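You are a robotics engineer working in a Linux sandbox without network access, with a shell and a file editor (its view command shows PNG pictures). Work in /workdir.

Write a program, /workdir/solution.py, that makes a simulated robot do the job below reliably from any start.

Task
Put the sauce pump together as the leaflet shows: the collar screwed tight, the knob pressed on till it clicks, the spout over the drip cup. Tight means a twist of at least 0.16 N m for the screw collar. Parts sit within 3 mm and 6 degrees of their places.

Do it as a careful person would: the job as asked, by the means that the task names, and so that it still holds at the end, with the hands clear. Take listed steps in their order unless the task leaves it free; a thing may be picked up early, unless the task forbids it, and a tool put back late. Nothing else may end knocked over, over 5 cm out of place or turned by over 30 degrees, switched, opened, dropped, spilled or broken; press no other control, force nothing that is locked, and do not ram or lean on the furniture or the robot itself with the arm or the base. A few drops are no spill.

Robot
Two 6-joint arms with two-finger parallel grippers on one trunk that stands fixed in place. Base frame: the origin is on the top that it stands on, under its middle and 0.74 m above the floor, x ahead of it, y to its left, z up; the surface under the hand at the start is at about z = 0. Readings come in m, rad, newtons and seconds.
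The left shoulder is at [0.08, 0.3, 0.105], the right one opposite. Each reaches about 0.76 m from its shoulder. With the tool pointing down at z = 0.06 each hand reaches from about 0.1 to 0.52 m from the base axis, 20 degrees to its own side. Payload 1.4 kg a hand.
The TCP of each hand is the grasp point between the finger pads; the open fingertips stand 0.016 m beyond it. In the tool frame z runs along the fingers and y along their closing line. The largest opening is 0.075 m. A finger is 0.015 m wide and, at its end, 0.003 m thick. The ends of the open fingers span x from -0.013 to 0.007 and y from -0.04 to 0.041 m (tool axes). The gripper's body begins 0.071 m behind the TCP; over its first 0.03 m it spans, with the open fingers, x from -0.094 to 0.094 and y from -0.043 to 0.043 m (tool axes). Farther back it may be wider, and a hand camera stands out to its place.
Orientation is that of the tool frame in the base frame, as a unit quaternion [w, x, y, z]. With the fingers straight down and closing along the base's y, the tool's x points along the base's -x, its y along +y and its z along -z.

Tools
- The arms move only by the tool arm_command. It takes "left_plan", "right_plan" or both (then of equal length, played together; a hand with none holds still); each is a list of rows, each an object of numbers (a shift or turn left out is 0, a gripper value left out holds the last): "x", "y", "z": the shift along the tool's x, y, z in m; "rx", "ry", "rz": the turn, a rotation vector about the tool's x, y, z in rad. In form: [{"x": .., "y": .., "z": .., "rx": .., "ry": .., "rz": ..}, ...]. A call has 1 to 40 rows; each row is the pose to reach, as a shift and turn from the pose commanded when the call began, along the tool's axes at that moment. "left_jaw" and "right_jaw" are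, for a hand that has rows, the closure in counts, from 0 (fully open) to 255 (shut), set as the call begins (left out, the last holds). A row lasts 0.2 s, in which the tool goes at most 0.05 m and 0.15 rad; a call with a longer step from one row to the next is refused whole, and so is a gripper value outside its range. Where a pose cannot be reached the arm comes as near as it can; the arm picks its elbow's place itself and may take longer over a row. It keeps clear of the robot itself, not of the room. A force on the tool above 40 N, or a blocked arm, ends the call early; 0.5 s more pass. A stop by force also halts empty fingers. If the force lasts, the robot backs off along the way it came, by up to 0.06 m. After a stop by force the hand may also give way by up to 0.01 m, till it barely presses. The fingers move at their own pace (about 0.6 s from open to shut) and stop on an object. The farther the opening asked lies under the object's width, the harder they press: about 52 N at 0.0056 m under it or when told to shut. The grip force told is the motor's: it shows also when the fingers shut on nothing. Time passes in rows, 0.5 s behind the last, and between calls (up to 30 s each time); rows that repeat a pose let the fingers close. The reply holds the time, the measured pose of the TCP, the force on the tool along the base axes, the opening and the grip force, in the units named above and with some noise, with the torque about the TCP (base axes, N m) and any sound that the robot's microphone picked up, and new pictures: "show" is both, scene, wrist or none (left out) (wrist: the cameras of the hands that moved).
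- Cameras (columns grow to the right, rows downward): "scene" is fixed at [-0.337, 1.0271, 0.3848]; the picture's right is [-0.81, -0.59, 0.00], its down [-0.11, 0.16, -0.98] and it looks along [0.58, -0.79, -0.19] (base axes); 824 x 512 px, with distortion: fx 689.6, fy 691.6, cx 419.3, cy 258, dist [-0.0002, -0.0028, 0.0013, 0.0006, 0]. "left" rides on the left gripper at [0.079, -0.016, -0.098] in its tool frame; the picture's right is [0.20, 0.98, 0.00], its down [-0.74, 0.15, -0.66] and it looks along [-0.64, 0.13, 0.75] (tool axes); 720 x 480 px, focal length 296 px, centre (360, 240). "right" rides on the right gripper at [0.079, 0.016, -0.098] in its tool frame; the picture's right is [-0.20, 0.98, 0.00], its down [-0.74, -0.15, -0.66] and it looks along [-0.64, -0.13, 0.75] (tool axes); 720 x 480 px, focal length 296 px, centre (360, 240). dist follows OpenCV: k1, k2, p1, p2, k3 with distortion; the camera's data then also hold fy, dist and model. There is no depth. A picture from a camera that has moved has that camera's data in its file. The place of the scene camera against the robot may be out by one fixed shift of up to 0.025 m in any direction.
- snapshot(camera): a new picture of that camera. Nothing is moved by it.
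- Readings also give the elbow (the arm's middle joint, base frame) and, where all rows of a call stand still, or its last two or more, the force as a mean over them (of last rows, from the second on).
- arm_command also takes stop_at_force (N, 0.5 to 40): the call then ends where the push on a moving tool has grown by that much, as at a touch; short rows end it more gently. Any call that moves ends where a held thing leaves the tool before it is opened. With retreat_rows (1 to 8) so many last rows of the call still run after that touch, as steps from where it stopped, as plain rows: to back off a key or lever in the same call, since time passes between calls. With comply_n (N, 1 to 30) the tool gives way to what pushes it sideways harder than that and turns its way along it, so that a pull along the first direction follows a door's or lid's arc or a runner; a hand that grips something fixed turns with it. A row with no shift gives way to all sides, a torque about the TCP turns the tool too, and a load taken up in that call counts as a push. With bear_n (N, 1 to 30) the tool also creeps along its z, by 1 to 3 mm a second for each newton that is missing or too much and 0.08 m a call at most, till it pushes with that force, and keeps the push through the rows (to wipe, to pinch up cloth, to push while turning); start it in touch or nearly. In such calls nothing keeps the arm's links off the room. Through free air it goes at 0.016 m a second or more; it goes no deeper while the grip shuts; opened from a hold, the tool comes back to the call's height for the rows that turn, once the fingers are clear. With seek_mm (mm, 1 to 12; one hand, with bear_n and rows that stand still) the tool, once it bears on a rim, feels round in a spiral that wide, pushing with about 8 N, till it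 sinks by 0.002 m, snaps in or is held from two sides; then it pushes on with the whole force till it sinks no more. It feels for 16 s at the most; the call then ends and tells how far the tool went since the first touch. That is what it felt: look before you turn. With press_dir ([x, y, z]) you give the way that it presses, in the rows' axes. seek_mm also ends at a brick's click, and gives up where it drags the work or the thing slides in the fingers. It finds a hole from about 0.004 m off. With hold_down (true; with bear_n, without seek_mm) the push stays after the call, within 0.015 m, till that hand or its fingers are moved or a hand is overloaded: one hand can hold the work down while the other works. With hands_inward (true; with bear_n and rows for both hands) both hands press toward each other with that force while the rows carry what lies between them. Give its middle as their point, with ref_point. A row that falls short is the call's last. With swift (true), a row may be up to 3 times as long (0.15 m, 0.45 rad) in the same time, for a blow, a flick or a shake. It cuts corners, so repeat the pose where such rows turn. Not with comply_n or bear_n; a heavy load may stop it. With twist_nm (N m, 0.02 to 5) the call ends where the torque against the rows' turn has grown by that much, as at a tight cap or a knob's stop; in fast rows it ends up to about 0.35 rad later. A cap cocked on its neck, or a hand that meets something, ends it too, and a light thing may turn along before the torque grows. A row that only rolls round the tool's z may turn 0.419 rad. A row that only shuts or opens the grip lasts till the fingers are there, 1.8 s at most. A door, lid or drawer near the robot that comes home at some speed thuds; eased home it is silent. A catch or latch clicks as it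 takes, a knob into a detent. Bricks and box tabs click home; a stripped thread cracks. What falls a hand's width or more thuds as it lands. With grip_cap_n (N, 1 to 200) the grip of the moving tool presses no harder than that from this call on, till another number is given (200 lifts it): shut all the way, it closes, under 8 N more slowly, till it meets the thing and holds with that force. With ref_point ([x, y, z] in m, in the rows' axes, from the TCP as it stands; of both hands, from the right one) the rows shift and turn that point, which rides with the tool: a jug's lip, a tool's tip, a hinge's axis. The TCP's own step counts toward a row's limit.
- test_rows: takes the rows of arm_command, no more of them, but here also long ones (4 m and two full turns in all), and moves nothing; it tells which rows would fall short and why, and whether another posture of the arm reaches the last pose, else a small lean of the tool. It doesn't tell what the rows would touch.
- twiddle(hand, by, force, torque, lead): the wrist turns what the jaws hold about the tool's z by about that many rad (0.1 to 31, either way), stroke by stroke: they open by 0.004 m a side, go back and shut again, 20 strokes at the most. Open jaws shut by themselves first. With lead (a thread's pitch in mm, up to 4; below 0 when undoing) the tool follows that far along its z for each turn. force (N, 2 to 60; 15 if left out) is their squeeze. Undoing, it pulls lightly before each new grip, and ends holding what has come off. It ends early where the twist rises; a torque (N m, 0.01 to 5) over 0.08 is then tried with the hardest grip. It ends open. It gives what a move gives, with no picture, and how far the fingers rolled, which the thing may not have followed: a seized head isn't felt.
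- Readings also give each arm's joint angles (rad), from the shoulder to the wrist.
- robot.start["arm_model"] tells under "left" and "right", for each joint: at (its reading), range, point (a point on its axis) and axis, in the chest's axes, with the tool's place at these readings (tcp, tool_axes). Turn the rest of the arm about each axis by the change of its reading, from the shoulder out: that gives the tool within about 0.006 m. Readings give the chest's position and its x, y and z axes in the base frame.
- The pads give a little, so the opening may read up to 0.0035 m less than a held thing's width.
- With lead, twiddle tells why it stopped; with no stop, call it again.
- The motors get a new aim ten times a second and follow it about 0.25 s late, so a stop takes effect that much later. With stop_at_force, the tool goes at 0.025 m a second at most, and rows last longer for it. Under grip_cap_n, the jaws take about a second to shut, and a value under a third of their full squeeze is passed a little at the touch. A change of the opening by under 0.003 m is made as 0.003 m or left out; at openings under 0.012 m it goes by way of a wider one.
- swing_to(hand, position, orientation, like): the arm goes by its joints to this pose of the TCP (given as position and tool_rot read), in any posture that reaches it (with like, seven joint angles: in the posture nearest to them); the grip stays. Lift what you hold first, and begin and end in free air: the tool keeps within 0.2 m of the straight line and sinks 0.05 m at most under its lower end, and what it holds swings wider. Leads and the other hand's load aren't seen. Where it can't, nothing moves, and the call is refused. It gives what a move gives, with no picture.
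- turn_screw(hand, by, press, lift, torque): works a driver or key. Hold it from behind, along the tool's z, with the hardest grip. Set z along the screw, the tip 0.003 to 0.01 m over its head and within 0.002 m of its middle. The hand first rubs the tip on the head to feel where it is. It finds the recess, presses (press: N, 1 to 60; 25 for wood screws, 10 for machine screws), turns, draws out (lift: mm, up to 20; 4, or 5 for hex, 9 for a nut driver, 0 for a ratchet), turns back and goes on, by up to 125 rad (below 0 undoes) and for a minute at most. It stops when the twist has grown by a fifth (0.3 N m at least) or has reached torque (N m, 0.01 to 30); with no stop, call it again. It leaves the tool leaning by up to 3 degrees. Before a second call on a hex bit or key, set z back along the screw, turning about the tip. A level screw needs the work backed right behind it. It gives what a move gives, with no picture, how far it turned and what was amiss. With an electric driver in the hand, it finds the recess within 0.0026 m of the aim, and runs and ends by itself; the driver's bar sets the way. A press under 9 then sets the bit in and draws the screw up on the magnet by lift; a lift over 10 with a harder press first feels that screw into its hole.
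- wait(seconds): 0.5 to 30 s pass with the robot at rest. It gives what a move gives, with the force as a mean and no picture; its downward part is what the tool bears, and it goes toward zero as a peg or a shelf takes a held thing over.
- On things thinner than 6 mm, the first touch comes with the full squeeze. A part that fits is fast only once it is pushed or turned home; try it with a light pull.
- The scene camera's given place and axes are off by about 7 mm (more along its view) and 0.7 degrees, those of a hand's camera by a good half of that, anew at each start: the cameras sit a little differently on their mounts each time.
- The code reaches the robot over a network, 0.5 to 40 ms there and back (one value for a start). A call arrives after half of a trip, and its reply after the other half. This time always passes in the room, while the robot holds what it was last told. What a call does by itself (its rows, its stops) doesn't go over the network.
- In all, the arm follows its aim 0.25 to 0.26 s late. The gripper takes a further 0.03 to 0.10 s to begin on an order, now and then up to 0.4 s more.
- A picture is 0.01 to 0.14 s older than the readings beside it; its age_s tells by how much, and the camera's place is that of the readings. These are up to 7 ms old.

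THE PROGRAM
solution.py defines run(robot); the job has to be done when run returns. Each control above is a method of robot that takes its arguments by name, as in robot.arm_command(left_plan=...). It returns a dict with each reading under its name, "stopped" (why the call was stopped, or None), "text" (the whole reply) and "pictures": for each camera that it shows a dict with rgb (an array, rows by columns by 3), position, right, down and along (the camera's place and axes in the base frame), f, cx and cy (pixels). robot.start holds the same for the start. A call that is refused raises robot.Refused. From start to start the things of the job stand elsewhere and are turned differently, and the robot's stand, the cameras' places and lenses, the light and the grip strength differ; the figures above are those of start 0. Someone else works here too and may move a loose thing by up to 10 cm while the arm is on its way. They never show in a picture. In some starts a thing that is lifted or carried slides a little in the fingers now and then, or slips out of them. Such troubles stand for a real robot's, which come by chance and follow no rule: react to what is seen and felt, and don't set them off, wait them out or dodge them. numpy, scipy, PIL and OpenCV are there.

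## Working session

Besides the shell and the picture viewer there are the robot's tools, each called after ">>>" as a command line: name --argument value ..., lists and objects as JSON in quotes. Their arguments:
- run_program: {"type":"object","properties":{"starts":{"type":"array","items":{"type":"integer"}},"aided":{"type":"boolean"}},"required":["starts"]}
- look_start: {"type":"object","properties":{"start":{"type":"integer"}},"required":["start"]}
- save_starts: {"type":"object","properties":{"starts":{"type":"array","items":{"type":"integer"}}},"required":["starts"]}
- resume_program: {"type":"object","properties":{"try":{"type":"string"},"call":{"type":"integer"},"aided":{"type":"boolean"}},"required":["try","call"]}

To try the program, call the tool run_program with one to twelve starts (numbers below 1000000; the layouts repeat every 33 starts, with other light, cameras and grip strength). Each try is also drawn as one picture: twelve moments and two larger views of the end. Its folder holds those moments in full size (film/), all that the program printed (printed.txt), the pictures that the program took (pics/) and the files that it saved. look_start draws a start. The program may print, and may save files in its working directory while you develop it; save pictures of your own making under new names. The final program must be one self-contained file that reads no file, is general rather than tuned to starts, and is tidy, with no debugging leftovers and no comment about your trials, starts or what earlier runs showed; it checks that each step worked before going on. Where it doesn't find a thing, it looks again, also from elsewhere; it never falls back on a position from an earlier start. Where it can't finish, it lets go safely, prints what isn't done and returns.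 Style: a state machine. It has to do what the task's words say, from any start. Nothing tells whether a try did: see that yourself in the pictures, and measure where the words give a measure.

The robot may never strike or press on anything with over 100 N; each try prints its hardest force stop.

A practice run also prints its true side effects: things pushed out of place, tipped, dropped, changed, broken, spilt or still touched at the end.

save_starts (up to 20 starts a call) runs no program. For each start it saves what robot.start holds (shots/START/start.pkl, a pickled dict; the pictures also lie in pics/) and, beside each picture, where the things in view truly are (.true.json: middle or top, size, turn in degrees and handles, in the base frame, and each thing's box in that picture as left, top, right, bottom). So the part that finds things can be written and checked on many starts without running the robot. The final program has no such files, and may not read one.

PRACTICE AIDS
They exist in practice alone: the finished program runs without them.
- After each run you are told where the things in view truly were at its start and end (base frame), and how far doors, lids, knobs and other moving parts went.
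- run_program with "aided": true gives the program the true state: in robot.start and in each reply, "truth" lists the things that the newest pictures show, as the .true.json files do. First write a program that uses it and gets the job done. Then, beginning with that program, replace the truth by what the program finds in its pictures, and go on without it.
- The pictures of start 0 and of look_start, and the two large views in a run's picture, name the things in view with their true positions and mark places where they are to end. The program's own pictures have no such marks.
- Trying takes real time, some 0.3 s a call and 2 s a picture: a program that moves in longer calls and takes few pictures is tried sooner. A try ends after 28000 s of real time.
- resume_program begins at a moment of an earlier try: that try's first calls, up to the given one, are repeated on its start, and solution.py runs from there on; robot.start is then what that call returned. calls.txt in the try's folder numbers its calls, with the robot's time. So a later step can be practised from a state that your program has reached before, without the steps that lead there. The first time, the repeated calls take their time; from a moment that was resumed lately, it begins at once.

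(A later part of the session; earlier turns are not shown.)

```bash
cd /workdir/dev; cat src/j_hands.py
```

```text
# ---------------------------------------------------------------------------
# Hands: travelling, looking, and bringing the tool to a pose by eye.
# ---------------------------------------------------------------------------

BACK_OFF = np.array([6, 7, 9, 12, 8, 12]) * 1e-3
NO_WRENCH = np.zeros(6)
EMPTY = 3 * MM
WARINESS = 0.62
LOOKOUTS = [(bearing, *ring, roll) for bearing in range(-90, 91, 12) for roll in (-90, -45, 0, 45, 90)
            for ring in ((0.22, 0.225, 18), (0.25, 0.27, 28), (0.31, 0.23, 23), (0.36, 0.26, 32), (0.43, 0.24, 35))]
PARKS = [(bearing, *ring) for bearing in range(-30, 91, 10) for ring in ((0.2, 0.26, 27), (0.27, 0.28, 31))]


def push(force, point):
    """The wrench of a force that acts at a point."""
    return np.r_[force, np.cross(point, force)]


class Hands:
    def __init__(self, robot):
        self.belief = Belief(robot.start)
        self.driver, self.room = Driver(robot, self.belief), Room(self.belief)
        self.picture, self.wariness = None, WARINESS
        self.lenses = {arm: Picture(robot.start["pictures"][side], arm) for side, arm in self.belief.arms.items()}

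    def clear(self, arm, postures, opening, least):
        """Which postures are in easy reach and at some distance from everything."""
        fine = arm.ease(postures) > 0.03
        fine[fine] = self.room.clearances(arm, postures[fine], opening, self.belief.held(arm)).min(0) > least
        return fine

    def travel(self, arm, goal, opening=None, back_off=None):
        """Go to a posture by a clear way, if need be by way of a small step back from it."""
        if arm.room(goal) < 0:
            raise NoWay("out of reach")
        ending = [] if back_off is None else [goal]
        routes = self.room.routes(arm, goal + back_off if ending else goal, max(arm.opening, opening or 0))
        for route in itertools.islice(routes, 6):
            if self.driver.allows(arm, route + ending):
                self.driver.follow(arm, route + ending, pause=bool(ending), opening=opening)
                return
        raise NoWay("no clear way")

    def slide(self, arm, tool, wrench=None, speed=0.03, **options):
        """Bring the tool straight to a pose."""
        count = int(np.linalg.norm(step_between(arm.world(), tool) * [1, 1, 1, 0.1, 0.1, 0.1]) / 0.008) + 1
        self.driver.follow(arm, arm.joints_for(between(arm.world(), tool, count)), speed / 0.21, wrench, **options)

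    def rise(self, arm):
        """Leave a place about which nothing is known, upward and leaning outward as the height needs."""
        tool = arm.world()
        across = about(EZ, outward(arm, tool[:3, 3]))[:, 1]
        tools = [pose(tool[:3, 3] + up * EZ, turn(-lean * DEG * across) @ tool[:3, :3])
                 for up, lean in ((0.025, 3), (0.05, 9), (0.085, 17), (0.12, 25))]
        self.driver.follow(arm, arm.joints_for(np.array(tools)))
        self.driver.pin(arm)

    def shift(self, arm, way, speed=0.05, lean=0.0, **options):
        """Shift the tool straight along a way, as far as the arm can follow. It may lean outward for that."""
        start, postures = arm.world(), []
        across, least = about(EZ, outward(arm, start[:3, 3]))[:, 1], min(0.01, arm.room(arm.joints()) - 0.003)
        for part in np.arange(1, 13) / 12:
            q = arm.joints_for(pose(start[:3, 3] + part * way, about(across, -np.linspace(0, part * lean, 9)) @ start[:3, :3]))
            if not (arm.room(q) > least).any():
                break
            postures.append(q[np.argmax(arm.room(q) > least)])
        if postures:
            self.driver.follow(arm, postures, speed / 0.21, **options)

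    def back_out(self, arm):
        """Draw the open fingers back along themselves or else, if the robot will not, upward."""
        try:
            self.shift(arm, -STANDOFF * arm.world()[:3, 2], lean=20 * DEG)
        except Stopped:
            self.shift(arm, STANDOFF * EZ, lean=20 * DEG)
        self.driver.pin(arm)

    def open(self, arm, width, opening):
        """Open the fingers round a part of some width, without wedging them."""
        self.driver.stay(arm, 3, opening=opening)
        if arm.opening < opening - 4 * MM:
            self.driver.stay(arm, 3)
        if arm.opening < opening - 4 * MM:
            self.driver.stay(arm, 3, opening=max(arm.opening - 4 * MM, width + 3 * MM))

    def make_way(self, arm, tool):
        """Park the other arm where it is well clear of this one's work at some pose."""
        other, q = self.belief.other(arm), arm.joints_for(tool)
        if arm.room(q) < 0:
            raise NoWay("out of reach")
        ends = [self.room.raised(arm, end)[::4] for end in (arm.joints(), q)]
        centres, radii = self.room.balls(arm, np.concatenate([*ends, np.linspace(ends[0][-1], ends[1][-1], 6)]), WIDEST)
        parks = np.array([other.joints()] + [ring_posture(other, *park) for park in PARKS])
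        parks = parks[np.r_[True, self.clear(other, parks[1:], other.opening, MARGIN)]]
        gaps = np.array([apart(centres, padded(radii), *self.room.balls(other, q[None], other.opening), 9 * MM).min()
                         for q in parks])
        merits = np.minimum(gaps, 0.12) - 0.01 * np.abs(parks - parks[0]).max(1) + 0.015 * (np.arange(len(parks)) == 0)
        if merits.argmax():
            self.travel(other, parks[merits.argmax()])

    def park(self, arm):
        """Draw a hand back to a place near its own foot that is well clear of all things."""
        parks = np.array([ring_posture(arm, *park) for park in PARKS])
        parks = parks[self.clear(arm, parks, arm.opening, MARGIN)]
        places = np.array([middle_of(body) for body in self.belief.known() if body.name != "leaflet"]).reshape(-1, 3)
        gaps = np.linalg.norm(arm.tool_at(parks)[:, None, :3, 3] - places, axis=2).min(1, initial=0.25)
        for k in np.argsort(0.02 * np.abs(parks - arm.joints()).max(1) - gaps)[:5]:
            with contextlib.suppress(NoWay):
                return self.travel(arm, parks[k])

    def sights(self, arm, postures, points):
        """How much of some points the camera would see from each posture."""
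        lens, local = self.lenses[arm], moved(inverse(arm.camera_at(postures)), points)
        pixels = lens.project(local)
        columns, rows = np.moveaxis(np.clip(pixels, 0, lens.size - 1).astype(int), -1, 0)
        return ((local[..., 2] > 0.05) & lens.inside(pixels, 15) & (lens.hand[rows, columns] == 0)).mean(1)

    def look(self, arm, *wanted):
        """Take a picture and learn from the things near by; the wanted ones may have moved. Tells how all fit."""
        load, fits = self.belief.held(arm), {}
        if load is not None and arm.opening < EMPTY:
            raise Trouble("it has slipped out of the fingers")
        self.picture, eye = self.driver.picture(arm), arm.camera_at(arm.joints())[:3, 3]
        if load is None and arm.opening > WIDEST - MM:
            self.belief.observe_fingers(self.picture)
        for body in sorted(self.belief.known(), key=lambda each: (each is not load, -each.shape.reach)):
            if body is load:
                self.belief.loosen(body, carried(body.pose, IN_FINGERS / 100))
                fits[body] = self.belief.fit(self.picture, body)
            elif body in wanted and not body.fast:
                leeway = resting_doubt(body.world(), 6, 6) if body.carrier is None else spread([2, 2, 4], 3)
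                fits[body] = self.belief.fit(self.picture, body, leeway)
            elif body.name != "leaflet" and np.linalg.norm(middle_of(body) - eye) < 0.33:
                fits[body] = self.belief.fit(self.picture, body)
        self.last = " ".join(f"{b.name[:3]}{f.quality:.2f}/{f.count:.0f}" for b, f in fits.items() if f.count)  # dbg
        return fits

    def missing(self):
        """The loose things that have twice not been where they were thought to be."""
        return [body for body in self.belief.known() if body.misses >= 2 and body.root() is body and not isinstance(body.carrier, Arm)]

    def watch(self, arm, body):
        """Look, and make sure that a thing, its loose neighbours and the load are where they are thought to be."""
        root, load = body.root(), self.belief.held(arm)
        fits = self.look(arm, body)
        if body.fallen and body.carrier is None and body.name in ("collar", "knob"):
            if self.belief.prefer(self.picture, body, [pose(2 * body.shape.middle, about(EX, np.pi))]):
                raise Trouble("it lies the other way round")
        for each in dict.fromkeys((body, load)):
            if each and each.kind.mark and not isinstance(each.carrier, Body) and fits[each].count >= 12:
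                if (fits[each].good or each is load or not each.kind.period) and self.belief.find_turn(self.picture, each):
                    fits[each] = self.belief.fit(self.picture, each)
                    self.last += f" turn {fits[each].quality:.2f}/{fits[each].count:.0f} {yaw_of(each.world()) / DEG:.0f} v{each.turn_votes.max():.0f}"  # dbg
        own = [fit for each, fit in fits.items() if each.root() is root]
        if root is not load and not any(fit.good for fit in own):
            if sum(fit.count for fit in own) < 15 + 60 * (root.name == "base"):
                raise NoWay(f"the {body.name} is out of sight from there")
            root.misses = 2
        if self.missing():
            raise Trouble(f"the {self.missing()[0].name} is not where it was")
        if load is not None and self.wariness > 0:
            _, own, best = rival_pose(self.picture, load)
            self.last += f" hold {own:.2f}/{best:.2f}"  # dbg
            if own < self.wariness * best:
                print("   ", self.last)  # dbg
                raise Trouble("it seems to have slid in the fingers")

    def examine(self, arm):
        """Find how the load lies in the fingers, from pictures whose backgrounds differ and so drop out."""
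        load, pictures = self.belief.held(arm), []
        postures = np.array([ring_posture(arm, *lookout) for lookout in LOOKOUTS if lookout[-1] == 0])
        postures = postures[self.clear(arm, postures, arm.opening, 0.035)]
        for q in sorted(postures, key=lambda each: np.abs(each - arm.joints()).sum()):
            if len(pictures) < 3 and all(abs(q[0] - arm.offsets[0] - each.reading[0]) > 0.3 for each in pictures):
                with contextlib.suppress(NoWay):
                    self.travel(arm, q)
                    pictures.append(self.driver.picture(arm))
        if pictures:
            pictures[-1].rgb = np.median([each.rgb for each in pictures], axis=0).astype(np.uint8)
            place, own, best = rival_pose(pictures[-1], load)
            print(f"   examined {own:.2f}/{best:.2f}", step_between(np.eye(4), place @ inverse(load.pose)) / np.repeat([MM, DEG], 3))  # dbg
            if best > 1.15 * own + 0.03:
                load.pose = place
                self.belief.loosen(load, carried(place, IN_FINGERS / 9))
            else:
                self.wariness -= 0.25

    def look_round(self, place, reach, count, *wanted):
        """Look from several sides at what lies round a place; gives the fits after each picture."""
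        points = np.array([place + reach * np.array([*way, 0]) for way in itertools.product((-0.7, 0, 0.7), repeat=2)])
        options, been = [], []
        for arm in self.belief.arms.values():
            if self.belief.held(arm) is None:
                postures = np.array([ring_posture(arm, *lookout) for lookout in LOOKOUTS])
                postures = postures[self.clear(arm, postures, arm.opening, MARGIN)]
                eyes = arm.camera_at(postures)[:, :3, 3]
                merits = self.sights(arm, postures, points) / np.linalg.norm(eyes - place, axis=1)
                options += zip(merits, itertools.repeat(arm), postures, eyes)
        for merit, arm, q, eye in sorted(options, key=lambda option: -option[0])[:150]:
            if len(been) < count and merit > 0 and all(np.linalg.norm(eye - other) > 0.07 for other in been):
                with contextlib.suppress(NoWay):
                    self.travel(arm, q)
                    been.append(eye)
                    yield self.look(arm, *wanted)

    def look_down(self, arm, point):
        """Look at a point from straight above. Tells whether the hand can get there."""
        heading = outward(arm, point)
        rotations = np.array([tool_rotation(heading + aside * DEG, tilt * DEG) @ about(EX, lean * DEG) @ about(EZ, roll * DEG)
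                              for aside, tilt, lean, roll in itertools.product(
                                  (-20, 0, 20), (5, 15, 25), (-30, -15, 0, 15, 30), (-110, -90, -70, 70, 90, 110))])
        postures = np.concatenate([arm.joints_for(pose((*point[:2], z) - rotations @ arm.mount[:3, 3], rotations))
                                   for z in (0.25, 0.28, 0.31)])
        postures = postures[self.clear(arm, postures, arm.opening, 0.015)]
        postures = postures[self.sights(arm, postures, point + 0.02 * np.r_[np.eye(3), -np.eye(3)]) == 1]
        for q in sorted(postures, key=lambda each: np.abs(each - arm.joints()).sum())[:6]:
            with contextlib.suppress(NoWay):
                self.travel(arm, q)
                self.look(arm)
                return True
        return False

    def colours_in(self, barrel):
        """The share of each colour in the barrel's mouth, looked into from above by either hand."""
        for arm in sorted(self.belief.arms.values(), key=lambda each: each is not self.picture.arm):
            if self.look_down(arm, barrel.world()[:3, 3]):
                mouth = self.picture.cover(arm.camera_at(arm.joints()), [(MOUTH, barrel.world())]) > 0
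                return {colour: (self.picture.colours[mouth] == k).mean() for k, colour in enumerate(COLOURS)}
        return None

    @staticmethod
    def back_off(arm, tool, way):
        """A small step of each joint, against the way it turns when the tool goes on from a pose."""
        change = arm.joints_for(shifted(tool, 0.01 * way)) - arm.joints_for(tool)
        return -np.where(np.abs(change) > 1e-3, np.sign(change), 1) * BACK_OFF

    def come_again(self, arm, tool):
        """Step back a little and come to a pose anew along the fingers; a direct step would overshoot."""
        way = tool[:3, 2]
        back = arm.joints_for(shifted(tool, -3 * MM * way)) + self.back_off(arm, tool, way)
        self.driver.follow(arm, [back, arm.joints_for(tool)], pause=True)

    def come_near(self, arm, tool, way, opening, body, above=0.0):
        """Go to a safe posture near a tool pose, with the hand over some height and a thing in sight."""
        goal, width = arm.joints_for(tool), opening or arm.opening
        postures = np.r_[self.room.raised(arm, goal),
                         arm.joints_for(np.array([shifted(tool, -back * way) for back in (0.015, 0.03, 0.05, 0.08)]))]
        postures = postures[self.clear(arm, postures, width, 8 * MM)]
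        if not len(postures):
            raise NoWay("no room to come near")
        gaps = self.room.clearances(arm, postures, width, self.belief.held(arm)).min(0)
        tools = arm.tool_at(postures)
        costs = (np.linalg.norm(tools[:, :3, 3] - tool[:3, 3], axis=1) + 0.1 * np.abs(postures - goal).max(1)
                 + 12 * (MARGIN - gaps).clip(0) + 3 * (above - tools[:, 2, 3]).clip(0)
                 - 0.2 * self.sights(arm, postures, moved(body.world(), body.kind.core)))
        for k in np.argsort(costs)[:4]:
            with contextlib.suppress(NoWay):
                return self.travel(arm, postures[k], opening, self.back_off(arm, tool, way))
        raise NoWay("no clear way")

    def align(self, arm, goal, way, body, tolerance):
        """Bring the tool to goal(), which may change with each look at a thing, ready to go on along a way.

        Each joint arrives turning as it will go on, so that its friction is the same each time.
        """
        back_off = self.back_off(arm, goal(), way)
        for attempt in range(7):
            q = arm.joints_for(goal())
            if np.abs(q - arm.joints()).max() > 0.08:
                self.travel(arm, q, back_off=back_off)
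            else:
                self.driver.follow(arm, [q + back_off, q], pause=True)
            self.watch(arm, body)
            point = body.pose[:3, 3] if body.carrier is arm else np.zeros(3)
            miss = moved(arm.world(), point[None])[0] - moved(goal(), point[None])[0]
            aside, askew = np.linalg.norm(np.cross(miss, way)), np.linalg.norm(step_between(arm.world(), goal())[3:])
            print(f"   align {miss / MM} {askew / DEG:.1f}", self.last)  # dbg
            if max(aside / tolerance, askew / (1.2 * DEG)) < 1 + attempt / 4:
                return
            if attempt > 1 and aside > 6 * MM:
                raise Trouble("the hand does not get there")
```

```bash
cd /workdir/dev; cat src/i_planner.py
```

```text
# ---------------------------------------------------------------------------
# Planner: which hand takes a part, and how, so that it can also put it in.
# ---------------------------------------------------------------------------

HOVER = 6 * MM
STANDOFF = 45 * MM
ROD_TIP = 85 * MM * EZ
ROUND = (0,)
ACROSS = (90, 270)
SLANTS = (-90, -75, -60, -45, 45, 60, 75, 90)
ALL_ROUND = np.arange(-180, 180, 7.5)
SIDEWAYS = np.r_[-105:-25:7.5, 30:110:7.5]
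RARE = 2.0
ROOMY, SNUG = 22 * MM, 11 * MM
PAD_FACE = np.array([(x, 0, z) for z in range(-26, 17, 3) for x in np.arange(9, min(z - 22, -9), -3)]) * MM


def holds(points, azimuths, width, depths=(0, 4, 7, 10), tilts=np.arange(-45, 61, 7.5), leans=(0,), cost=0.0):
    """Ways to hold a part: the tool's pose on it, the width between the pads, and a cost.

    The pads meet the part at a point that lies some depth beyond the TCP. Rare ways are for fallen or hemmed-in parts.
    """
    found = []
    for point, azimuth, depth, tilt, lean in itertools.product(points, azimuths, depths, tilts, leans):
        rotation = about(EY, lean * DEG) @ tool_rotation(azimuth * DEG, tilt * DEG)
        price = cost + 0.6 * (depth / 10) ** 2
        found.append((pose((np.array(point) - depth * rotation[:, 2]) * MM, rotation), width * MM, price))
    return found


class Step:
    """One step of the leaflet. Lengths are in millimetres; heights count from the part's seat.

    seat: where the part ends on its carrier. gates: the heights at which it meets a narrow opening.
    drops: the heights at which the hand may let go. rest: the height at which it first bears.
    over_rod: it is threaded over the plunger's rod, whose tip is the first gate.
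    play: the spread of its seated pose, sideways and up (mm), in tilt and in yaw (degrees).
    """

    def __init__(self, name, carrier, seat, gates, drops, squeeze, ways, rest=0.0, over_rod=False,
                 play=(0.7, 0.4, 0.4, 1.2)):
        self.name, self.carrier, self.over_rod, self.squeeze = name, carrier, over_rod, squeeze
        self.seat, self.rest = pose(np.array(seat) * MM), rest * MM
        self.play = spread(np.take(play, [0, 0, 1]), np.take(play, [2, 2, 3]))
        self.gates, self.drops = np.array(gates) * MM, np.array(drops) * MM
        shape = KINDS[name].shape
        ways = [(grip, width, cost) for grip, width, cost in ways if all(
            shape.distance(moved(grip, PAD_FACE + side * (width / 2 + 1.2 * MM) * EY)).min() > 0.4 * MM for side in (-1, 1))]
        self.grips, self.widths, self.costs = (np.array(column) for column in zip(*ways))
        period = KINDS[name].period or 15 * DEG
        self.twins = pose(rotation=about(EZ, np.arange(round(2 * np.pi / period)) * period))
        if name in ("spring", "ring"):
            self.twins = np.r_[self.twins, self.twins @ pose(2 * shape.middle, about(EX, np.pi))]

    def uprightness(self, place):
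        return (place @ self.twins)[:, 2, 2].max()


STEPS = [
    Step("cup", "base", (0, -66.7, 12.8), [5.4], (0, 1.5), 30,
         holds([(0, 0, 15)], (90,), 58, (8, 10, 12)) + holds([(0, 0, 15)], (0,), 49.6, (8, 11), cost=0.3)
         + holds([(0, -12, 15), (0, 12, 15)], (90,), 58, (8, 11), cost=0.8)
         + holds([(0, y, z) for y in (-14, 0, 14) for z in (5, 14)], (90,), 58, (7, 12), ALL_ROUND, cost=RARE)),
    Step("jar", "base", (0, 30, 12.8), [24.2], (0,), 30,
         holds([(0, 0, 80)], (90,), 58, (0,))
         + holds([(0, y, z) for y in (-20, 0, 20) for z in (65, 88)], (90,), 58, (0,), cost=0.5)),
    Step("lid", "jar", (0, 0, 92), [8], (0, 2, 3.5, 5), 40,
         holds([(0, 0, 11)], ACROSS, 58, (10, 11.5, 13))
         + holds([(0, y, 11) for y in (-24, 24)], ACROSS, 58, (10, 12), cost=RARE)
         + holds([(0, y, 11) for y in (-46, 46)], ACROSS, 58, (10, 12), cost=RARE + 1)),
    Step("barrel", "lid", (0, 22, -72), [86, 10], (0, 3, 5, 6.5), 50,
         holds([(0, 0, 89)], range(0, 90, 15), 48, (10, 11.5, 13))
         + holds([(0, 0, 40), (0, 0, 62)], range(0, 90, 15), 31.2, (5, 11), SIDEWAYS, cost=RARE)),
    Step("ball", "barrel", (0, 0, 3), [101], (101, 103), 20, holds([(0, 0, 8)], ROUND, 15.6, (9.5, 11, 12.5))),
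    Step("spring", "barrel", (0, 0, 5), [99], (56, 62, 68, 74, 81), 15,
         holds([(0, 0, 50), (0, 0, 40)], ROUND, 22.6, (0, 6, 10))
         + holds([(0, 0, 50), (0, 0, 31)], ROUND, 22.6, (3, 7), SLANTS, cost=0.3)
         + holds([(0, 0, 55), (0, 0, 43)], ROUND, 22.6, (7, 11), SIDEWAYS, cost=RARE)),
    Step("plunger", "barrel", (0, 0, 67.4), [36.6], (3, 8, 14, 24), 40,
         holds([(0, 0, 70), (0, 0, 60), (0, 0, 50)], ROUND, 10, (0,))
         + holds([(0, 0, 62), (0, 0, 45)], ROUND, 10, (10, 12.5), SLANTS, cost=1)
         + holds([(0, 0, z) for z in (25, 35, 48, 60, 72)], ROUND, 10, (11, 13), SIDEWAYS, cost=RARE),
         play=(0.4, 1.5, 2, 0.1)),
    Step("collar", "barrel", (0, 0, 93.7), [58.7, 46], (0,), 50,
         holds([(0, 0, 11)], ROUND, 42, (8, 9.5, 11))
         + holds([(0, 0, 5), (0, 0, 11)], ROUND, 42, (6, 12), ALL_ROUND, cost=RARE),
         rest=8.8, over_rod=True, play=(0.3, 0.4, 0.3, 1.2)),
    Step("ring", "collar", (0, 0, 18.2), [40.5], (0, 10, 20), 20,
         holds([(0, 0, 7.5)], ROUND, 25.8, (10, 11.5, 13))
         + holds([(0, 0, 7)], ROUND, 25.8, (7, 12), SIDEWAYS, cost=RARE), over_rod=True),
    Step("knob", "plunger", (0, 0, 73.1), [11.9], (0,), 50,
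         holds([(0, 0, 18.5)], ROUND, 39.6) + holds([(0, 0, 18)], ROUND, 39.6, (6, 12), ALL_ROUND, cost=RARE)
         + holds([(0, 0, 4.5)], ROUND, 23.8, (10, 12.5), ALL_ROUND, cost=RARE),
         rest=2, over_rod=True, play=(0.4, 3, 1, 0.1)),
    Step("spout", "lid", (0, -34, -72), [86, 10], (0,), 50,
         holds([(0, 0, 108)], range(0, 360, 15), 12, (0, 5), np.arange(0, 76, 7.5))
         + holds([(0, 0, 108)], (0, 180), 12, (8, 11), SLANTS, cost=1)
         + holds([(0, -16, 132), (0, -34, 132)], ACROSS, 12, (0,), np.arange(-45, 46, 15), range(-45, 46, 15), 0.5)
         + holds([(0, 0, 35), (0, 0, 60), (0, 0, 106)], (0, 180), 12, (8, 12), SIDEWAYS, cost=RARE)
         + holds([(0, -36, 132)], ACROSS, 12, (11, 13), np.arange(-45, 46, 15), (-105, -90, -75, 75, 90, 105), RARE)),
]


def spun(tool, place, angles):
    """A tool pose turned about the vertical through a place."""
    axis = pose(place[:3, 3])
    return axis @ pose(rotation=about(EZ, angles)) @ inverse(axis) @ tool


class Plan:
    """One carry: the hand, its grip on the part, the part's twin pose that it takes hold of, and the open width."""

    def __init__(self, cost, arm, grip, width, opening, twin, relay):
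        self.cost, self.arm, self.grip, self.twin, self.relay = cost, arm, grip, twin, relay
        self.width, self.opening = width, opening


class Grips:
    """Some grips of one hand, with their costs so far and the openings of the fingers round the part."""

    def __init__(self, arm, poses, widths, spare, costs):
        self.arm, self.poses, self.widths, self.spare, self.costs = arm, poses, widths, spare, costs

    def opening(self, width):
        return min(width + self.spare, WIDEST)

    def dearer(self, prices, count=None):
        """The cheapest of these grips after some prices are added."""
        costs = self.costs + prices
        some = np.argsort(costs)[:np.isfinite(costs).sum()][:count]
        return Grips(self.arm, self.poses[some], self.widths[some], self.spare, costs[some])

    def plans(self, step, prices, count=80, relay=None):
        """The cheapest plans at some prices for each grip and twin."""
        prices = prices + self.costs[:, None]
        return [Plan(prices[k, j], self.arm, self.poses[k], self.widths[k], self.opening(self.widths[k]),
                     step.twins[j], relay)
                for k, j in zip(*np.unravel_index(np.argsort(prices, axis=None)[:count], prices.shape))
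                if np.isfinite(prices[k, j])]

    def shunned(self, step, failed):
        """What each grip costs more with each twin, for the plans of this hand that have failed and the more for like ones."""
        rotations, prices = step.twins[:, :3, :3] @ self.poses[:, None, :3, :3], 0.0
        for plan in failed:
            cosines = ((rotations * (plan.twin @ plan.grip)[:3, :3]).sum((2, 3)) - 1) / 2
            prices += (plan.arm is self.arm) * (0.5 + (cosines > np.cos(20 * DEG)) + (cosines > np.cos(4 * DEG)))
        return prices

    def over_table(self, places):
        """Whether the hand stays over the table, for each grip and each place of the part."""
        balls = Room.hand_balls(self.arm, self.widths.min(initial=WIDEST))
        heights = np.einsum("pi,gij->gpj", places[:, 2], self.poses)
        return (heights[..., :3] @ balls[:, :3].T + heights[..., 3:] - balls[:, 3]).min(2) > 0


class Goal:
    """Where a carried part is to go. Heights count from its seat there, as in a step."""

    def __init__(self, carrier, seat, twin, gates=(0.0,), drop=0.0, rest=0.0, rod=None):
        self.carrier, self.seat, self.twin, self.rod = carrier, seat, twin, rod
        self.gates, self.floor, self.bears = np.array(gates), max(drop, rest), drop <= rest
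        self.aside, self.askew = np.zeros(3), 0.0
        if rod:
            self.gates += self.tip()[2] - self.home()[2, 3] - gates[0]

    def tip(self):
        return moved(self.rod.world(), ROD_TIP[None])[0]

    def home(self):
        return self.seat if self.carrier is None else self.carrier.world() @ self.seat

    def height(self, part):
        return (part.world() @ inverse(self.twin))[2, 3] - self.home()[2, 3]

    def place(self, height):
        """The part's pose at some height; near the tip of a leaning rod, it is over that tip."""
        home = self.home()
        rotation = about(EZ, self.askew) @ (about(EZ, yaw_of(home)) if self.rod else home[:3, :3])
        place = pose(home[:3, 3] + height * EZ, rotation) @ self.twin
        if self.rod:
            share = np.clip(1 + (height - self.gates[-1] + 6 * MM) / 0.02, 0, 1)
            place[:2, 3] += share * (self.tip() - place[:3, 3])[:2]
        return shifted(place, self.aside)


class Planner:
    def __init__(self, belief, room):
        self.belief, self.room, self.bodies, self.slack = belief, room, belief.bodies, 0.0

    def seat(self, step):
        return self.bodies[step.carrier].world() @ step.seat

    def assembly(self):
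        return [body for body in self.belief.known() if body.name == "base" or body.rests_on(self.bodies["base"])]

    def rise(self, step, place):
        """How far a part must go straight up from a place to come free."""
        holder, over_seat = self.bodies["holder"], place[:3, 3] - self.seat(step)[:3, 3]
        if np.linalg.norm(over_seat[:2]) < 0.012:
            return max(step.gates[0] + HOVER - over_seat[2], 0.01)
        x, y, _ = (inverse(holder.world()) @ place)[:3, 3] if holder.known() else (1, 1, 1)
        return (62 if step.name == "spout" else 30 if abs(x) < 0.11 and abs(y) < 0.04 else 18) * MM

    def hidden(self, body, place, eyes):
        """For each eye, the share of a part at some place that other things hide."""
        points = np.tile(moved(place, body.kind.core), (len(eyes), 1))
        material = np.zeros(len(points))
        for other in self.belief.known():
            back = inverse(other.world())
            if other is not body and other.shape.distance(moved(back, points[:1]))[0] < 0.12:
                material += other.shape.material(moved(back, points), moved(back, eyes).repeat(len(body.kind.core), 0))
        return (material > MM).reshape(len(eyes), -1).mean(1)

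    def prices(self, grips, body, places, rise, near, exact=True):
        """What it costs to hold a part with each grip at each place, to come and go, and to lift it."""
        arm, table = grips.arm, np.full((len(grips.poses), len(places)), np.inf)
        i, j = np.nonzero(grips.over_table(places))
        tools, widths = places[j] @ grips.poses[i], grips.widths[i]
        q = arm.joints_for(np.array([tools, shifted(tools, rise / 2 * EZ), shifted(tools, rise * EZ),
                                     tools @ pose(-STANDOFF / 2 * EZ), tools @ pose(-STANDOFF * EZ)]))
        room, tilt = arm.ease(q).min(0), np.arccos(np.clip(-tools[:, 2, 2], -1, 1))
        prices = np.where(room > 0.025, 3 * np.clip(1 - room / 0.15, 0, 1) ** 2, np.inf) + (tilt / (50 * DEG)) ** 2
        prices += np.nan_to_num(0.1 * q[0, :, 5] ** 2 + 0.5 * (q[0, :, 4] - np.pi / 2) ** 2
                                + 1.5 * np.clip(1.2 - q[0, :, 2], 0, 1))
        prices += 2.5 * np.clip(tools[:, 2, :3] @ arm.mount[:3, 2] + 0.1, 0, 1)
        for width in np.unique(widths) if exact else ():
            wide = grips.opening(width)
            for stage, opening in ((0, wide), (0, width), (1, width), (2, width), (3, wide), (4, wide)):
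                some = np.flatnonzero(np.isfinite(prices) & (widths == width))
                if len(some):
                    close, far = self.room.clearances(arm, q[stage, some], opening, None, near, [body], alone=True)
                    prices[some] += (np.interp(close / MM, (0, 1, 4), (2, 0.11, 0), left=np.inf)
                                     + np.interp((far + self.slack) / MM, (1, 4.5, 10, 20), (4, 0.48, 0.2, 0), left=np.inf))
        table[i, j] = prices
        return table

    def fitting(self, arm, step, spare):
        """The grips in which the hand, opened by some spare width, does not meet the part amiss."""
        body, grips = self.bodies[step.name], Grips(arm, step.grips, step.widths, spare, step.costs + (spare == SNUG))
        fine = (step.costs < RARE) | body.fallen | (spare == SNUG)
        for width in np.unique(step.widths):
            wide = grips.opening(width)
            for opening, back in ((width + 3 * MM, 0), (wide, STANDOFF / 3), (wide, STANDOFF / 1.5)):
                balls, some = self.room.hand_balls(arm, opening), np.flatnonzero(fine & (step.widths == width))
                if len(some):
                    centres = moved(step.grips[some], balls[:, :3] - back * EZ)
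                    fine[some] = self.room.gap(centres, balls[:, 3], body.shape, np.eye(4)) > 0.7 * MM
        return grips.dearer(np.where(fine, 0, np.inf))

    def resting(self, step, grips, place, exact=True, rise=None):
        """The prices of holding a part that rests at a place, for each grip and twin."""
        body, places = self.bodies[step.name], place @ step.twins
        near = [each for each in self.belief.known() if each.name == "holder"]
        near += self.assembly() if body.fallen or body.rests_on(self.bodies["base"]) else []
        prices = self.prices(grips, body, places, rise or self.rise(step, place), near, exact)
        i, j = np.nonzero(np.isfinite(prices))
        for back in (0, STANDOFF) if exact and len(i) else ():
            cameras = places[j] @ grips.poses[i] @ shifted(grips.arm.mount, -back * EZ)
            prices[i, j] += 1.5 * self.hidden(body, place, cameras[:, :3, 3])
        return prices

    def seating(self, step, grips):
        """The prices of putting a part in, for each grip, twin and drop."""
        places, near = self.seat(step) @ step.twins, self.assembly()
        return np.stack([self.prices(grips, self.bodies[step.name], shifted(places, drop * EZ),
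                                     step.gates[0] + HOVER + 8 * MM - drop, near) + 30 * (drop - step.drops[0])
                         for drop in step.drops], axis=2)

    def spots(self, step, rest):
        """Places to put a part down at some rest: free spots or, for the upright spout, its socket."""
        body, holder = self.bodies[step.name], self.bodies["holder"]
        yaws = np.arange(0, (body.kind.period or 1e-3) if abs(rest[2, 2]) > 0.99 else 2 * np.pi, 30 * DEG)
        if body.name == "spout" and rest is STANDING:
            return [holder.world() @ upright(*SOCKET, yaw) for yaw in yaws if holder.known()]
        spots = np.array(list(itertools.product(np.arange(0.11, 0.46, 0.03), np.arange(-0.42, 0.43, 0.03), [0.005])))
        things = [(each.shape, each.world()) for each in self.belief.known() if each is not body]
        gaps = np.min([self.room.gap(spots[:, None], np.zeros(1), *thing) for thing in things + [(TRUNK, np.eye(4))]], axis=0)
        radius = np.linalg.norm(moved(rest, np.concatenate(body.shape.hulls))[:, :2], axis=1).max()
        places = [upright(x, y, 0, yaw) @ rest for x, y, _ in spots[gaps > radius + 0.025] for yaw in yaws]
        return [places[k] for k in np.random.default_rng(0).permutation(len(places))[:200]]

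    def via(self, step, place, hands, exact=True):
        """The least cost of some hands' grips when the part is at a place."""
        return min((grips.costs + self.resting(step, grips, place, exact).min(1)).min(initial=np.inf) for grips in hands)

    def relays(self, step, ends):
        """Places to put a part down that suit a hand of each of some sets: the last set's cost, the place, the first set."""
        for rest in self.bodies[step.name].rests():
            able = [[grips.dearer(np.where(grips.over_table(rest @ step.twins).any(1), 0, np.inf), 30) for grips in hands]
                    for hands in ends(rest)]
            able, found = [[grips for grips in hands if len(grips.poses)] for hands in able], 0
            places = self.spots(step, rest) if all(able) else []
            roughs = [sum(self.via(step, place, hands, False) for hands in able) for place in places]
            for k in np.argsort(roughs)[:min(60, np.isfinite(roughs).sum())]:
                costs = [self.via(step, places[k], hands) if found < 8 else np.inf for hands in able]
                if np.isfinite(costs).all():
                    found += 1
                    yield costs[-1], places[k], able[0]

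    def detours(self, step, takes, hands, puts, failed):
        """Plans that put a part down where it can be taken to its seat, or else where it can be set more upright."""
        body, plans = self.bodies[step.name], []

        def ends(rest):
            if step.uprightness(rest) < step.uprightness(body.world()) - 0.3:
                return [[]]
            prices = [put.copy() for put in puts]
            for other in body.rests():
                for price, grips in zip(prices, hands if step.uprightness(other) > step.uprightness(rest) + 0.3 else ()):
                    able = grips.over_table(other @ step.twins).any(1)
                    price[able] = np.minimum(price[able], 12 - 4 * step.uprightness(other))
            return takes, [grips.dearer(price) for grips, price in zip(hands, prices)]

        for cost, place, able in self.relays(step, ends):
            for grips in able:
                best = grips.dearer(self.resting(step, grips, place).min(1) + cost + 2.5, 1)
                here = self.resting(step, best, body.world()) + best.shunned(step, failed)
                plans += best.plans(step, here - here.min(initial=np.inf), 1, place)
        return plans

    def plans(self, step, failed=()):
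        """The ways to bring a part on: straight to its seat, or else by way of a relay.

        Where that is hard the fingers open less, and as a last resort they may pass closer by other things.
        """
        place, plans = self.bodies[step.name].world(), []
        for spare, self.slack, enough in ((ROOMY, 0.0, 9), (SNUG, 0.0, np.inf), (SNUG, 7 * MM, np.inf)):
            hands = [self.fitting(arm, step, spare) for arm in self.belief.arms.values()]
            takes = [self.resting(step, grips, place) + grips.shunned(step, failed) for grips in hands]
            puts = [self.seating(step, grips).min((1, 2)) for grips in hands]
            plans += [plan for grips, take, put in zip(hands, takes, puts) for plan in grips.plans(step, take + put[:, None])]
            if all(plan.cost > 4 for plan in plans):
                takes = [grips.dearer(take.min(1)) for grips, take in zip(hands, takes)]
                plans += self.detours(step, takes, hands, puts, failed)
            if any(plan.cost < enough for plan in plans):
                break
        return plans

    def fastenings(self, step, failed=()):
        """The ways to take hold of a part that is on its seat but not yet fast: the more upright, the better."""
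        hands = [self.fitting(arm, step, ROOMY) for arm in self.belief.arms.values()]
        return [plan for grips in hands for plan in grips.plans(
            step, self.resting(step, grips, self.seat(step), rise=step.rest + HOVER) + grips.shunned(step, failed)
            + 20 * (1 + grips.poses[:, 2, 2:3]))]

    def sweep(self, arm, body, opening):
        """How far the hand can turn about a seated part's axis: clockwise (below zero) and back."""
        angles = np.arange(-240, 241, 5) * DEG
        q = arm.joints_for(spun(arm.world(), body.world(), angles))
        fine = arm.ease(q) > min(0.06, arm.ease(arm.joints()) - 0.01)
        fine[fine] = self.room.clearances(arm, q[fine], opening, near=self.assembly())[1] > 8 * MM
        return (angles[~fine & (angles < 0)].max(initial=angles[0]) + 5 * DEG,
                angles[~fine & (angles > 0)].min(initial=angles[-1]) - 5 * DEG)

    @staticmethod
    def holding(plan, grip):
        return Grips(plan.arm, grip[None], np.array([plan.width]), plan.opening - plan.width, np.zeros(1))

    def spot(self, step, plan):
        """Where the part in a hand can be put down, as upright as may be."""
        hands = [self.holding(plan, grip) for grip in (inverse(self.bodies[step.name].pose), plan.twin @ plan.grip)]
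        hands[1].costs += 6
        found = [(cost - 4 * step.uprightness(place), place) for cost, place, _ in self.relays(step, lambda rest: [hands])]
        return min(found, key=lambda each: each[0])[1] if found else None

    def goals(self, step, plan):
        """Where the part in a hand may go from there, the best first."""
        rod, found = self.bodies["plunger"] if step.over_rod else None, []
        for extra, grip in ((0, inverse(self.bodies[step.name].pose)), (20, plan.twin @ plan.grip)):
            if plan.relay is None:
                prices = self.seating(step, self.holding(plan, grip))[0]
                found += [(prices[k, j] + extra, Goal(self.bodies[step.carrier], step.seat, step.twins[k], step.gates,
                                                      step.drops[j], step.rest, rod))
                          for k, j in zip(*np.nonzero(np.isfinite(prices)))]
            else:
                prices = self.resting(step, self.holding(plan, grip), plan.relay)[0]
                holder = self.bodies["holder"] if step.name == "spout" and plan.relay[2, 2] > 0.9 else None
                seat = plan.relay if holder is None else inverse(holder.world()) @ plan.relay
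                found += [(prices[k] + extra, Goal(holder, seat, step.twins[k], [0.05 if holder else 0.0]))
                          for k in np.flatnonzero(np.isfinite(prices))]
        return [goal for _, goal in sorted(found, key=lambda each: each[0])]
```

```bash
cd /workdir/dev; cat src/g_driver.py; cat logs.py; cat t_plan.py
```

```text
# ---------------------------------------------------------------------------
# Driver: turns true joint angles into the robot's rows.
# ---------------------------------------------------------------------------

STIFFNESS = np.array([380.0, 380.0, 380.0, 10.0, 10.0, 10.0])
LATE_ROWS = np.array([0, 0, 0, 0.6, 0.6, 0.6])
FRICTION = np.array([0.8, 2.8, 1.8, 9.0, 8.0, 9.0]) * 1e-3
WIDEST = 0.075
IN_THE_WAY = "the other arm is in the way"
AIM_RANGE = JOINT_LOW + 0.002, JOINT_HIGH - 0.002


class Trouble(Exception):
    """A step cannot go on as planned."""


class NoWay(Trouble):
    """There is no clear way to a posture; nothing has moved."""


class Stopped(Trouble):
    """The robot has ended a motion early."""


class Driver:
    def __init__(self, robot, belief):
        self.robot, self.belief, self.reply, self.heard = robot, belief, robot.start, ""

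    def call(self, arm, name, **arguments):
        before = arm.reading
        try:
            self.reply = getattr(self.robot, name)(**arguments)
        except self.robot.Refused as refusal:
            raise Trouble(f"refused: {refusal}") from None
        for each in self.belief.arms.values():
            each.read(self.reply)
        travel = np.abs(arm.reading - before).max()
        self.belief.stirred(arm, travel, 0.9 * np.exp(-travel / 0.3))
        return self.reply

    @staticmethod
    def rows(arm, aims):
        """Rows through some aims; a turn that passes half a circle goes on without a jump."""
        here, steps = arm.chain.forward(arm.aim), [np.zeros(6)]
        for tool in arm.chain.forward(np.array(aims)):
            steps.append(step_between(here, tool))
            if np.linalg.norm(steps[-1][3:] - steps[-2][3:]) > np.pi:
                steps[-1][3:] -= 2 * np.pi * unit(steps[-1][3:])
        return [dict(zip(("x", "y", "z", "rx", "ry", "rz"), map(float, step))) for step in steps[1:]]

    def play(self, arm, aims, opening=None, **options):
        """One row for each aim. Raises Stopped where the robot stops or falls short."""
        if opening is not None:
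            options[f"{arm.side}_jaw"] = int(round(255 * np.clip(1 - opening / WIDEST, 0, 1)))
        aims = np.clip(aims, *AIM_RANGE)
        while len(aims):
            turns = np.abs(aims[:40] - arm.aim) @ [1, 0, 0, 1, 1, 1]
            count = max(np.cumprod(turns < 3.0).sum(), 1)
            some, aims = aims[:count], aims[count:]
            reply = self.call(arm, "arm_command", **{f"{arm.side}_plan": self.rows(arm, some)}, **options)
            self.heard += str(reply.get("heard") or "")
            arm.aim = some[-1]
            if reply["stopped"] or "out of reach" in reply["text"]:
                arm.aim, arm.aim_known, arm.sides = arm.reading, False, np.zeros(6)
                raise Stopped(reply["stopped"] or (IN_THE_WAY if "the other arm" in reply["text"] else "out of reach"))

    @staticmethod
    def paced(arm, corners, pace):
        """Aims from the present one through some corners, starting and ending gently."""
        corners = np.array([arm.aim, *corners])
        fine = np.concatenate([corners[:1]] + [np.linspace(a, b, 13)[1:] for a, b in zip(corners, corners[1:])])
        tools = arm.chain.forward(fine)
        shifts = np.linalg.norm(np.diff(tools[:, :3, 3], axis=0), axis=1) / 0.042
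        turns = np.linalg.norm(turn_vector(np.swapaxes(tools[:-1, :3, :3], 1, 2) @ tools[1:, :3, :3]), axis=1) / 0.13
        way = np.r_[0, np.cumsum(np.maximum(shifts, turns) / pace + 1e-9)]
        speeds = np.ones(int(way[-1] + 1.9))
        speeds[0] = speeds[-1] = 0.55
        marks = np.cumsum(speeds) * way[-1] / speeds.sum()
        return list(np.array([np.interp(marks, way, column) for column in fine.T]).T)

    @staticmethod
    def aims(arm, postures, wrench=np.zeros(6)):
        """Aims that bring the joints through some postures and bear a wrench, and the ways they last turn."""
        if not np.isfinite(postures).all():
            raise Trouble("out of reach")
        aims, sides, here = [], arm.sides, arm.joints()
        for q in postures:
            turning = np.abs(q - here) > 2e-3
            sides, here = np.where(turning, np.sign(q - here), sides), np.where(turning, q, here)
            torques = arm.chain.twists(q).T @ wrench
            aims.append(q - arm.joints() + arm.reading + arm.sag + sides * FRICTION + torques / STIFFNESS)
        return aims, sides

    def follow(self, arm, postures, pace=1.0, wrench=None, pause=False, **options):
        """Go through some postures: in free air, where the sag is learnt anew, or else with a wrench.

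        With pause, the arm comes to rest before the small step to the last posture.
        """
        aims, arm.sides = self.aims(arm, postures, np.zeros(6) if wrench is None else wrench)
        path = self.paced(arm, aims[:-1], pace) + [aims[-2]] * 2 + [(aims[-2] + aims[-1]) / 2] if pause else \
            self.paced(arm, aims, pace)
        path = np.array([arm.aim] + path + [aims[-1]] * 3)
        if pace < 0.5:
            path += LATE_ROWS * np.gradient(path, axis=0)
        self.play(arm, path[1:], **options)
        if wrench is None:
            arm.sag = arm.aim - arm.reading - arm.sides * FRICTION

    def force(self, arm):
        return np.array(self.reply.get(f"{arm.side}_mean force", self.reply[f"{arm.side}_wrist_force"]))

    def twist(self, arm):
        return self.reply[f"{arm.side}_ft_torque"][2]

    def stay(self, arm, count, **options):
        self.play(arm, [arm.aim] * count, **options)

    def pin(self, arm):
        """In free air, make sure that the robot aims where this program thinks it does."""
        if not arm.aim_known:
            tool = arm.chain.forward(arm.aim)
            x, y, z, w = map(float, Rotation.from_matrix(tool[:3, :3]).as_quat())
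            with contextlib.suppress(Trouble):
                reply = self.call(arm, "swing_to", hand=arm.side, position=tool[:3, 3].tolist(),
                                  orientation=[w, x, y, z])
                arm.aim_known = not reply["stopped"]

    def verdict(self, arm, postures):
        """What the robot says of a way through some postures."""
        aims = np.clip(self.paced(arm, self.aims(arm, postures)[0], 2.0), *AIM_RANGE)
        rows = self.rows(arm, aims[::-1][::len(aims) // 40 + 1][::-1])
        try:
            return self.robot.test_rows(**{f"{arm.side}_plan": rows})["text"]
        except self.robot.Refused:
            return "the rows would fall short"

    def allows(self, arm, postures):
        return "fall short" not in self.verdict(arm, postures)

    def forbids(self, arm, tool):
        """Whether the robot finds a pose too near to its own body, by whatever way."""
        text = self.verdict(arm, [arm.joints_for(tool)])
        return "robot's body" in text and "no clear posture" in text

    def picture(self, arm):
        return Picture(self.robot.snapshot(camera=arm.side)["pictures"][arm.side], arm)


import pickle,glob,json,os,sys,time
from sol import *
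np.set_printoptions(precision=2,suppress=True,linewidth=170)
cv2.setNumThreads(1)
def read(run):
    f=open(f'/workdir/runs/{run}/log.pkl','rb');out=[]
    while True:
        try: out.append(pickle.load(f))
        except EOFError: return out
def rgb(path): return cv2.imread(path)[...,::-1].copy()
def tpose(t):
    return upright(t['centre'][0],t['centre'][1],t['foot_top_z'][0],t['yaw']*DEG)
def load(run):
    """belief, pictures, truth"""
    L=read(run);st=L[0][2];B=Belief(st);files=sorted(f for f in glob.glob(f'/workdir/runs/{run}/pics/*.png'))
    files=[f for f in files if not os.path.basename(f).startswith('000')]
    P=[];T={};k=0
    for name,kw,r in L:
        for t in r.get('truth') or []: T.setdefault(t['name'].split()[-1],t)
        if 'left_position' in r:
            for a in B.arms.values(): a.read(r)
        if name=='snapshot':
            s=kw['camera'];d=dict(r['pictures'][s]);assert files[k].endswith(s+'.png'),files[k];d['rgb']=rgb(files[k]);k+=1
            P.append(Picture(d,B.arms[s]))
    return B,P,T
def draw(im,pic,camera,body,col=(0,255,0),scale=1,screens=(),origin=(0,0)):
    e=Edges(pic,camera,body.shape,body.world(),list(screens),2.5/scale*2)
    for x,y in (e.pixels+.5-origin)*scale: cv2.circle(im,(int(x*4-2),int(y*4-2)),3,col,-1,cv2.LINE_AA,2)
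def bright(pic):
    im=pic.rgb[...,::-1].copy();return cv2.convertScaleAbs(im,alpha=140/np.median(im[:150]))
def truth_pose(name,T):
    t=T[name];c=np.array(t['centre']);yaw=t['yaw']*DEG;z=t['foot_top_z'][0]
    if name=='spout':
        if t['tilt']<10:
            p=tpose(t)@pose([0,.0295,0]);p[2,3]=z+.002 if z>.003 else z;return p
    if name=='ball': return pose(c-.008*EZ)
    if name=='spring' and t['tilt']>45:
        return None
    return tpose(t)
def fitted():
    return {**pickle.load(open('/workdir/dev/fit2_a.pkl','rb')),**pickle.load(open('/workdir/dev/fit2_b.pkl','rb'))}
def crop(pic,camera,body,size,scale,over=True,screens=()):
    c=pic.project(moved(inverse(camera)@body.world(),body.shape.middle[None]))[0];o=np.clip(c-size/2,0,pic.size-size).astype(int)
    im=cv2.resize(bright(pic)[o[1]:o[1]+size,o[0]:o[0]+size],None,fx=scale,fy=scale,interpolation=cv2.INTER_CUBIC)
    if over: draw(im,pic,camera,body,scale=scale,origin=o,screens=screens)
    return im
class Run:
    """saved looks of a run"""
    def __init__(s,run):
        s.dir=f'/workdir/runs/{run}';s.L=read(os.path.basename(s.dir));s.looks={};f=open(s.dir+'/looks.pkl','rb')
        while True:
            try: x=pickle.load(f);s.looks[x[0]]=x
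            except EOFError: break
        st=dict(s.L[0][2]);s.B=Belief(st)
        F=sorted(glob.glob(s.dir+'/pics/*.png'),key=lambda p:int(os.path.basename(p).split('_')[0]))[3:];s.F=dict(zip([k for k,x in enumerate(s.L) if x[0]=='snapshot'],F))
    def at(s,n,after=False):
        _,side,wanted,before,aft=s.looks[n];B=s.B;cov,err,bodies,arms=aft if after else before
        B.restore((before[0].astype(float),err,[(B.bodies.get(c) or B.arms.get(c),p) for c,p in bodies]))
        for a,x in zip(B.arms.values(),arms): a.reading,a.opening,a.aim,a.sag,a.sides=x
        d=dict(s.L[n][2]['pictures'][side],rgb=rgb(s.F[n]))
        return B,Picture(d,B.arms[side]),wanted
    def truth(s,n): return {t['name'].split()[-1]:t for t in s.L[n][2].get('truth') or []}
    def show(s,n,name=None,size=240,scale=2,over=True,after=True,gain=1.,gamma=1.):
        B,pic,w=s.at(n,after);arm=pic.arm;cam=arm.camera_at(arm.joints());b=B.bodies[name or w[0]]
        im=crop(pic,cam,b,size,scale,False);im=np.uint8(255*np.clip(im/255*gain,0,1)**gamma)
        c=pic.project(moved(inverse(cam)@b.world(),b.shape.middle[None]))[0];o=np.clip(c-size/2,0,pic.size-size).astype(int)
        if over:
            for x in B.known():
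                if x.name!='leaflet': draw(im,pic,cam,x,(0,255,0) if x is b else (0,200,255),scale,B.screens(pic,arm.world(),x),o)
        cv2.putText(im,str(n),(4,16),0,.55,(255,255,255),1);return im
def grid(ims,cols,path='/tmp/v/a.jpg'):
    ims=ims+[ims[0]*0]*(-len(ims)%cols);cv2.imwrite(path,np.vstack([np.hstack(ims[k:k+cols]) for k in range(0,len(ims),cols)]),[1,88])
def states(run):
    f=open(f'/workdir/runs/{run}/states.pkl','rb');out=[]
    while True:
        try: out.append(pickle.load(f))
        except EOFError: return out
def survey_pics(R,upto):
    ns=[n for n in sorted(R.looks) if n<=upto];P=[R.at(n,True)[1] for n in ns];return ns,P
def restore(B,st):
    _,err,bodies,arms=st['B'];B.restore((st['cov'],err,[(B.bodies.get(c) or B.arms.get(c),p) for c,p in bodies]))
    for a,x in zip(B.arms.values(),arms): a.reading,a.opening,a.aim,a.sag,a.sides=x
def relook(R,n,verbose=True):
    B,pic,w=R.at(n);H=Hands.__new__(Hands);H.belief=B;H.driver=type('D',(),{'picture':lambda s,a:pic})();H.wariness=WARINESS
    fit=B.fit
    def f(p,b,l=None):
        x=fit(p,b,l)
        if verbose and x.count: print('   ',b.name,'q %.2f n %.0f'%(x.quality,x.count),x.good,x.step*1e3)
        return x
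    B.fit=f;fits=H.look(pic.arm,*[B.bodies[x] for x in w]);del B.fit;return B,pic,fits
def at_choose(run,n):
    R=Run(run);B=R.B;room=Room(B);st=[s for s in states(run) if s['n']<=n][-1];restore(B,st);room.ground,room.fence=st['ground'],st['fence']
    return R,B,room,Planner(B,room),st
from logs import *
A=pickle.load(open('layouts.pkl','rb'))
def setup(s):
    T=A[s];B=Belief(pickle.load(open(f'/workdir/shots/{s}/start.pkl','rb')))
    for n,b in B.bodies.items():
        if n in T:
            p=truth_pose(n,T)
            if p is None: p=upright(*T[n]['centre'][:2],0,T[n]['yaw']*DEG)@b.kind.rests[1]
            B.put(b,None,p,spread(1,1))
    R=Room(B);R.open_up();return B,R,Planner(B,R)
if __name__=='__main__':
  for s in map(int,sys.argv[1:]):
    B,R,P=setup(s);out=[];t=time.time()
    if not B.bodies['base'].known(): continue
    for st in STEPS:
        b=B.bodies[st.name]
        if b.known() and (st.name!='spout' or B.bodies['holder'].known()):
            pl=sorted(P.plans(st),key=lambda p:p.cost)
            if pl:
                p=pl[0];tilt=np.arctan2(-p.grip[2,0],-p.grip[2,2])/DEG
                out.append('%s %s%.1f/%d%s'%(st.name[:3],p.arm.side[0],p.cost,tilt,'*' if p.relay is not None else ''))
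            else: out.append(st.name[:3]+' NONE')
        B.put(b,B.bodies[st.carrier],st.seat,spread(1,1))
        if st.rest:
            pl=sorted(P.fastenings(st),key=lambda p:p.cost)
            if pl: p=pl[0];out.append('[%s%.1f/%d]'%(p.arm.side[0],p.cost,np.arctan2(-p.grip[2,0],-p.grip[2,2])/DEG))
            else: out.append('[NONE]')
    print(s,'%ds'%(time.time()-t),' '.join(out),flush=True)
```

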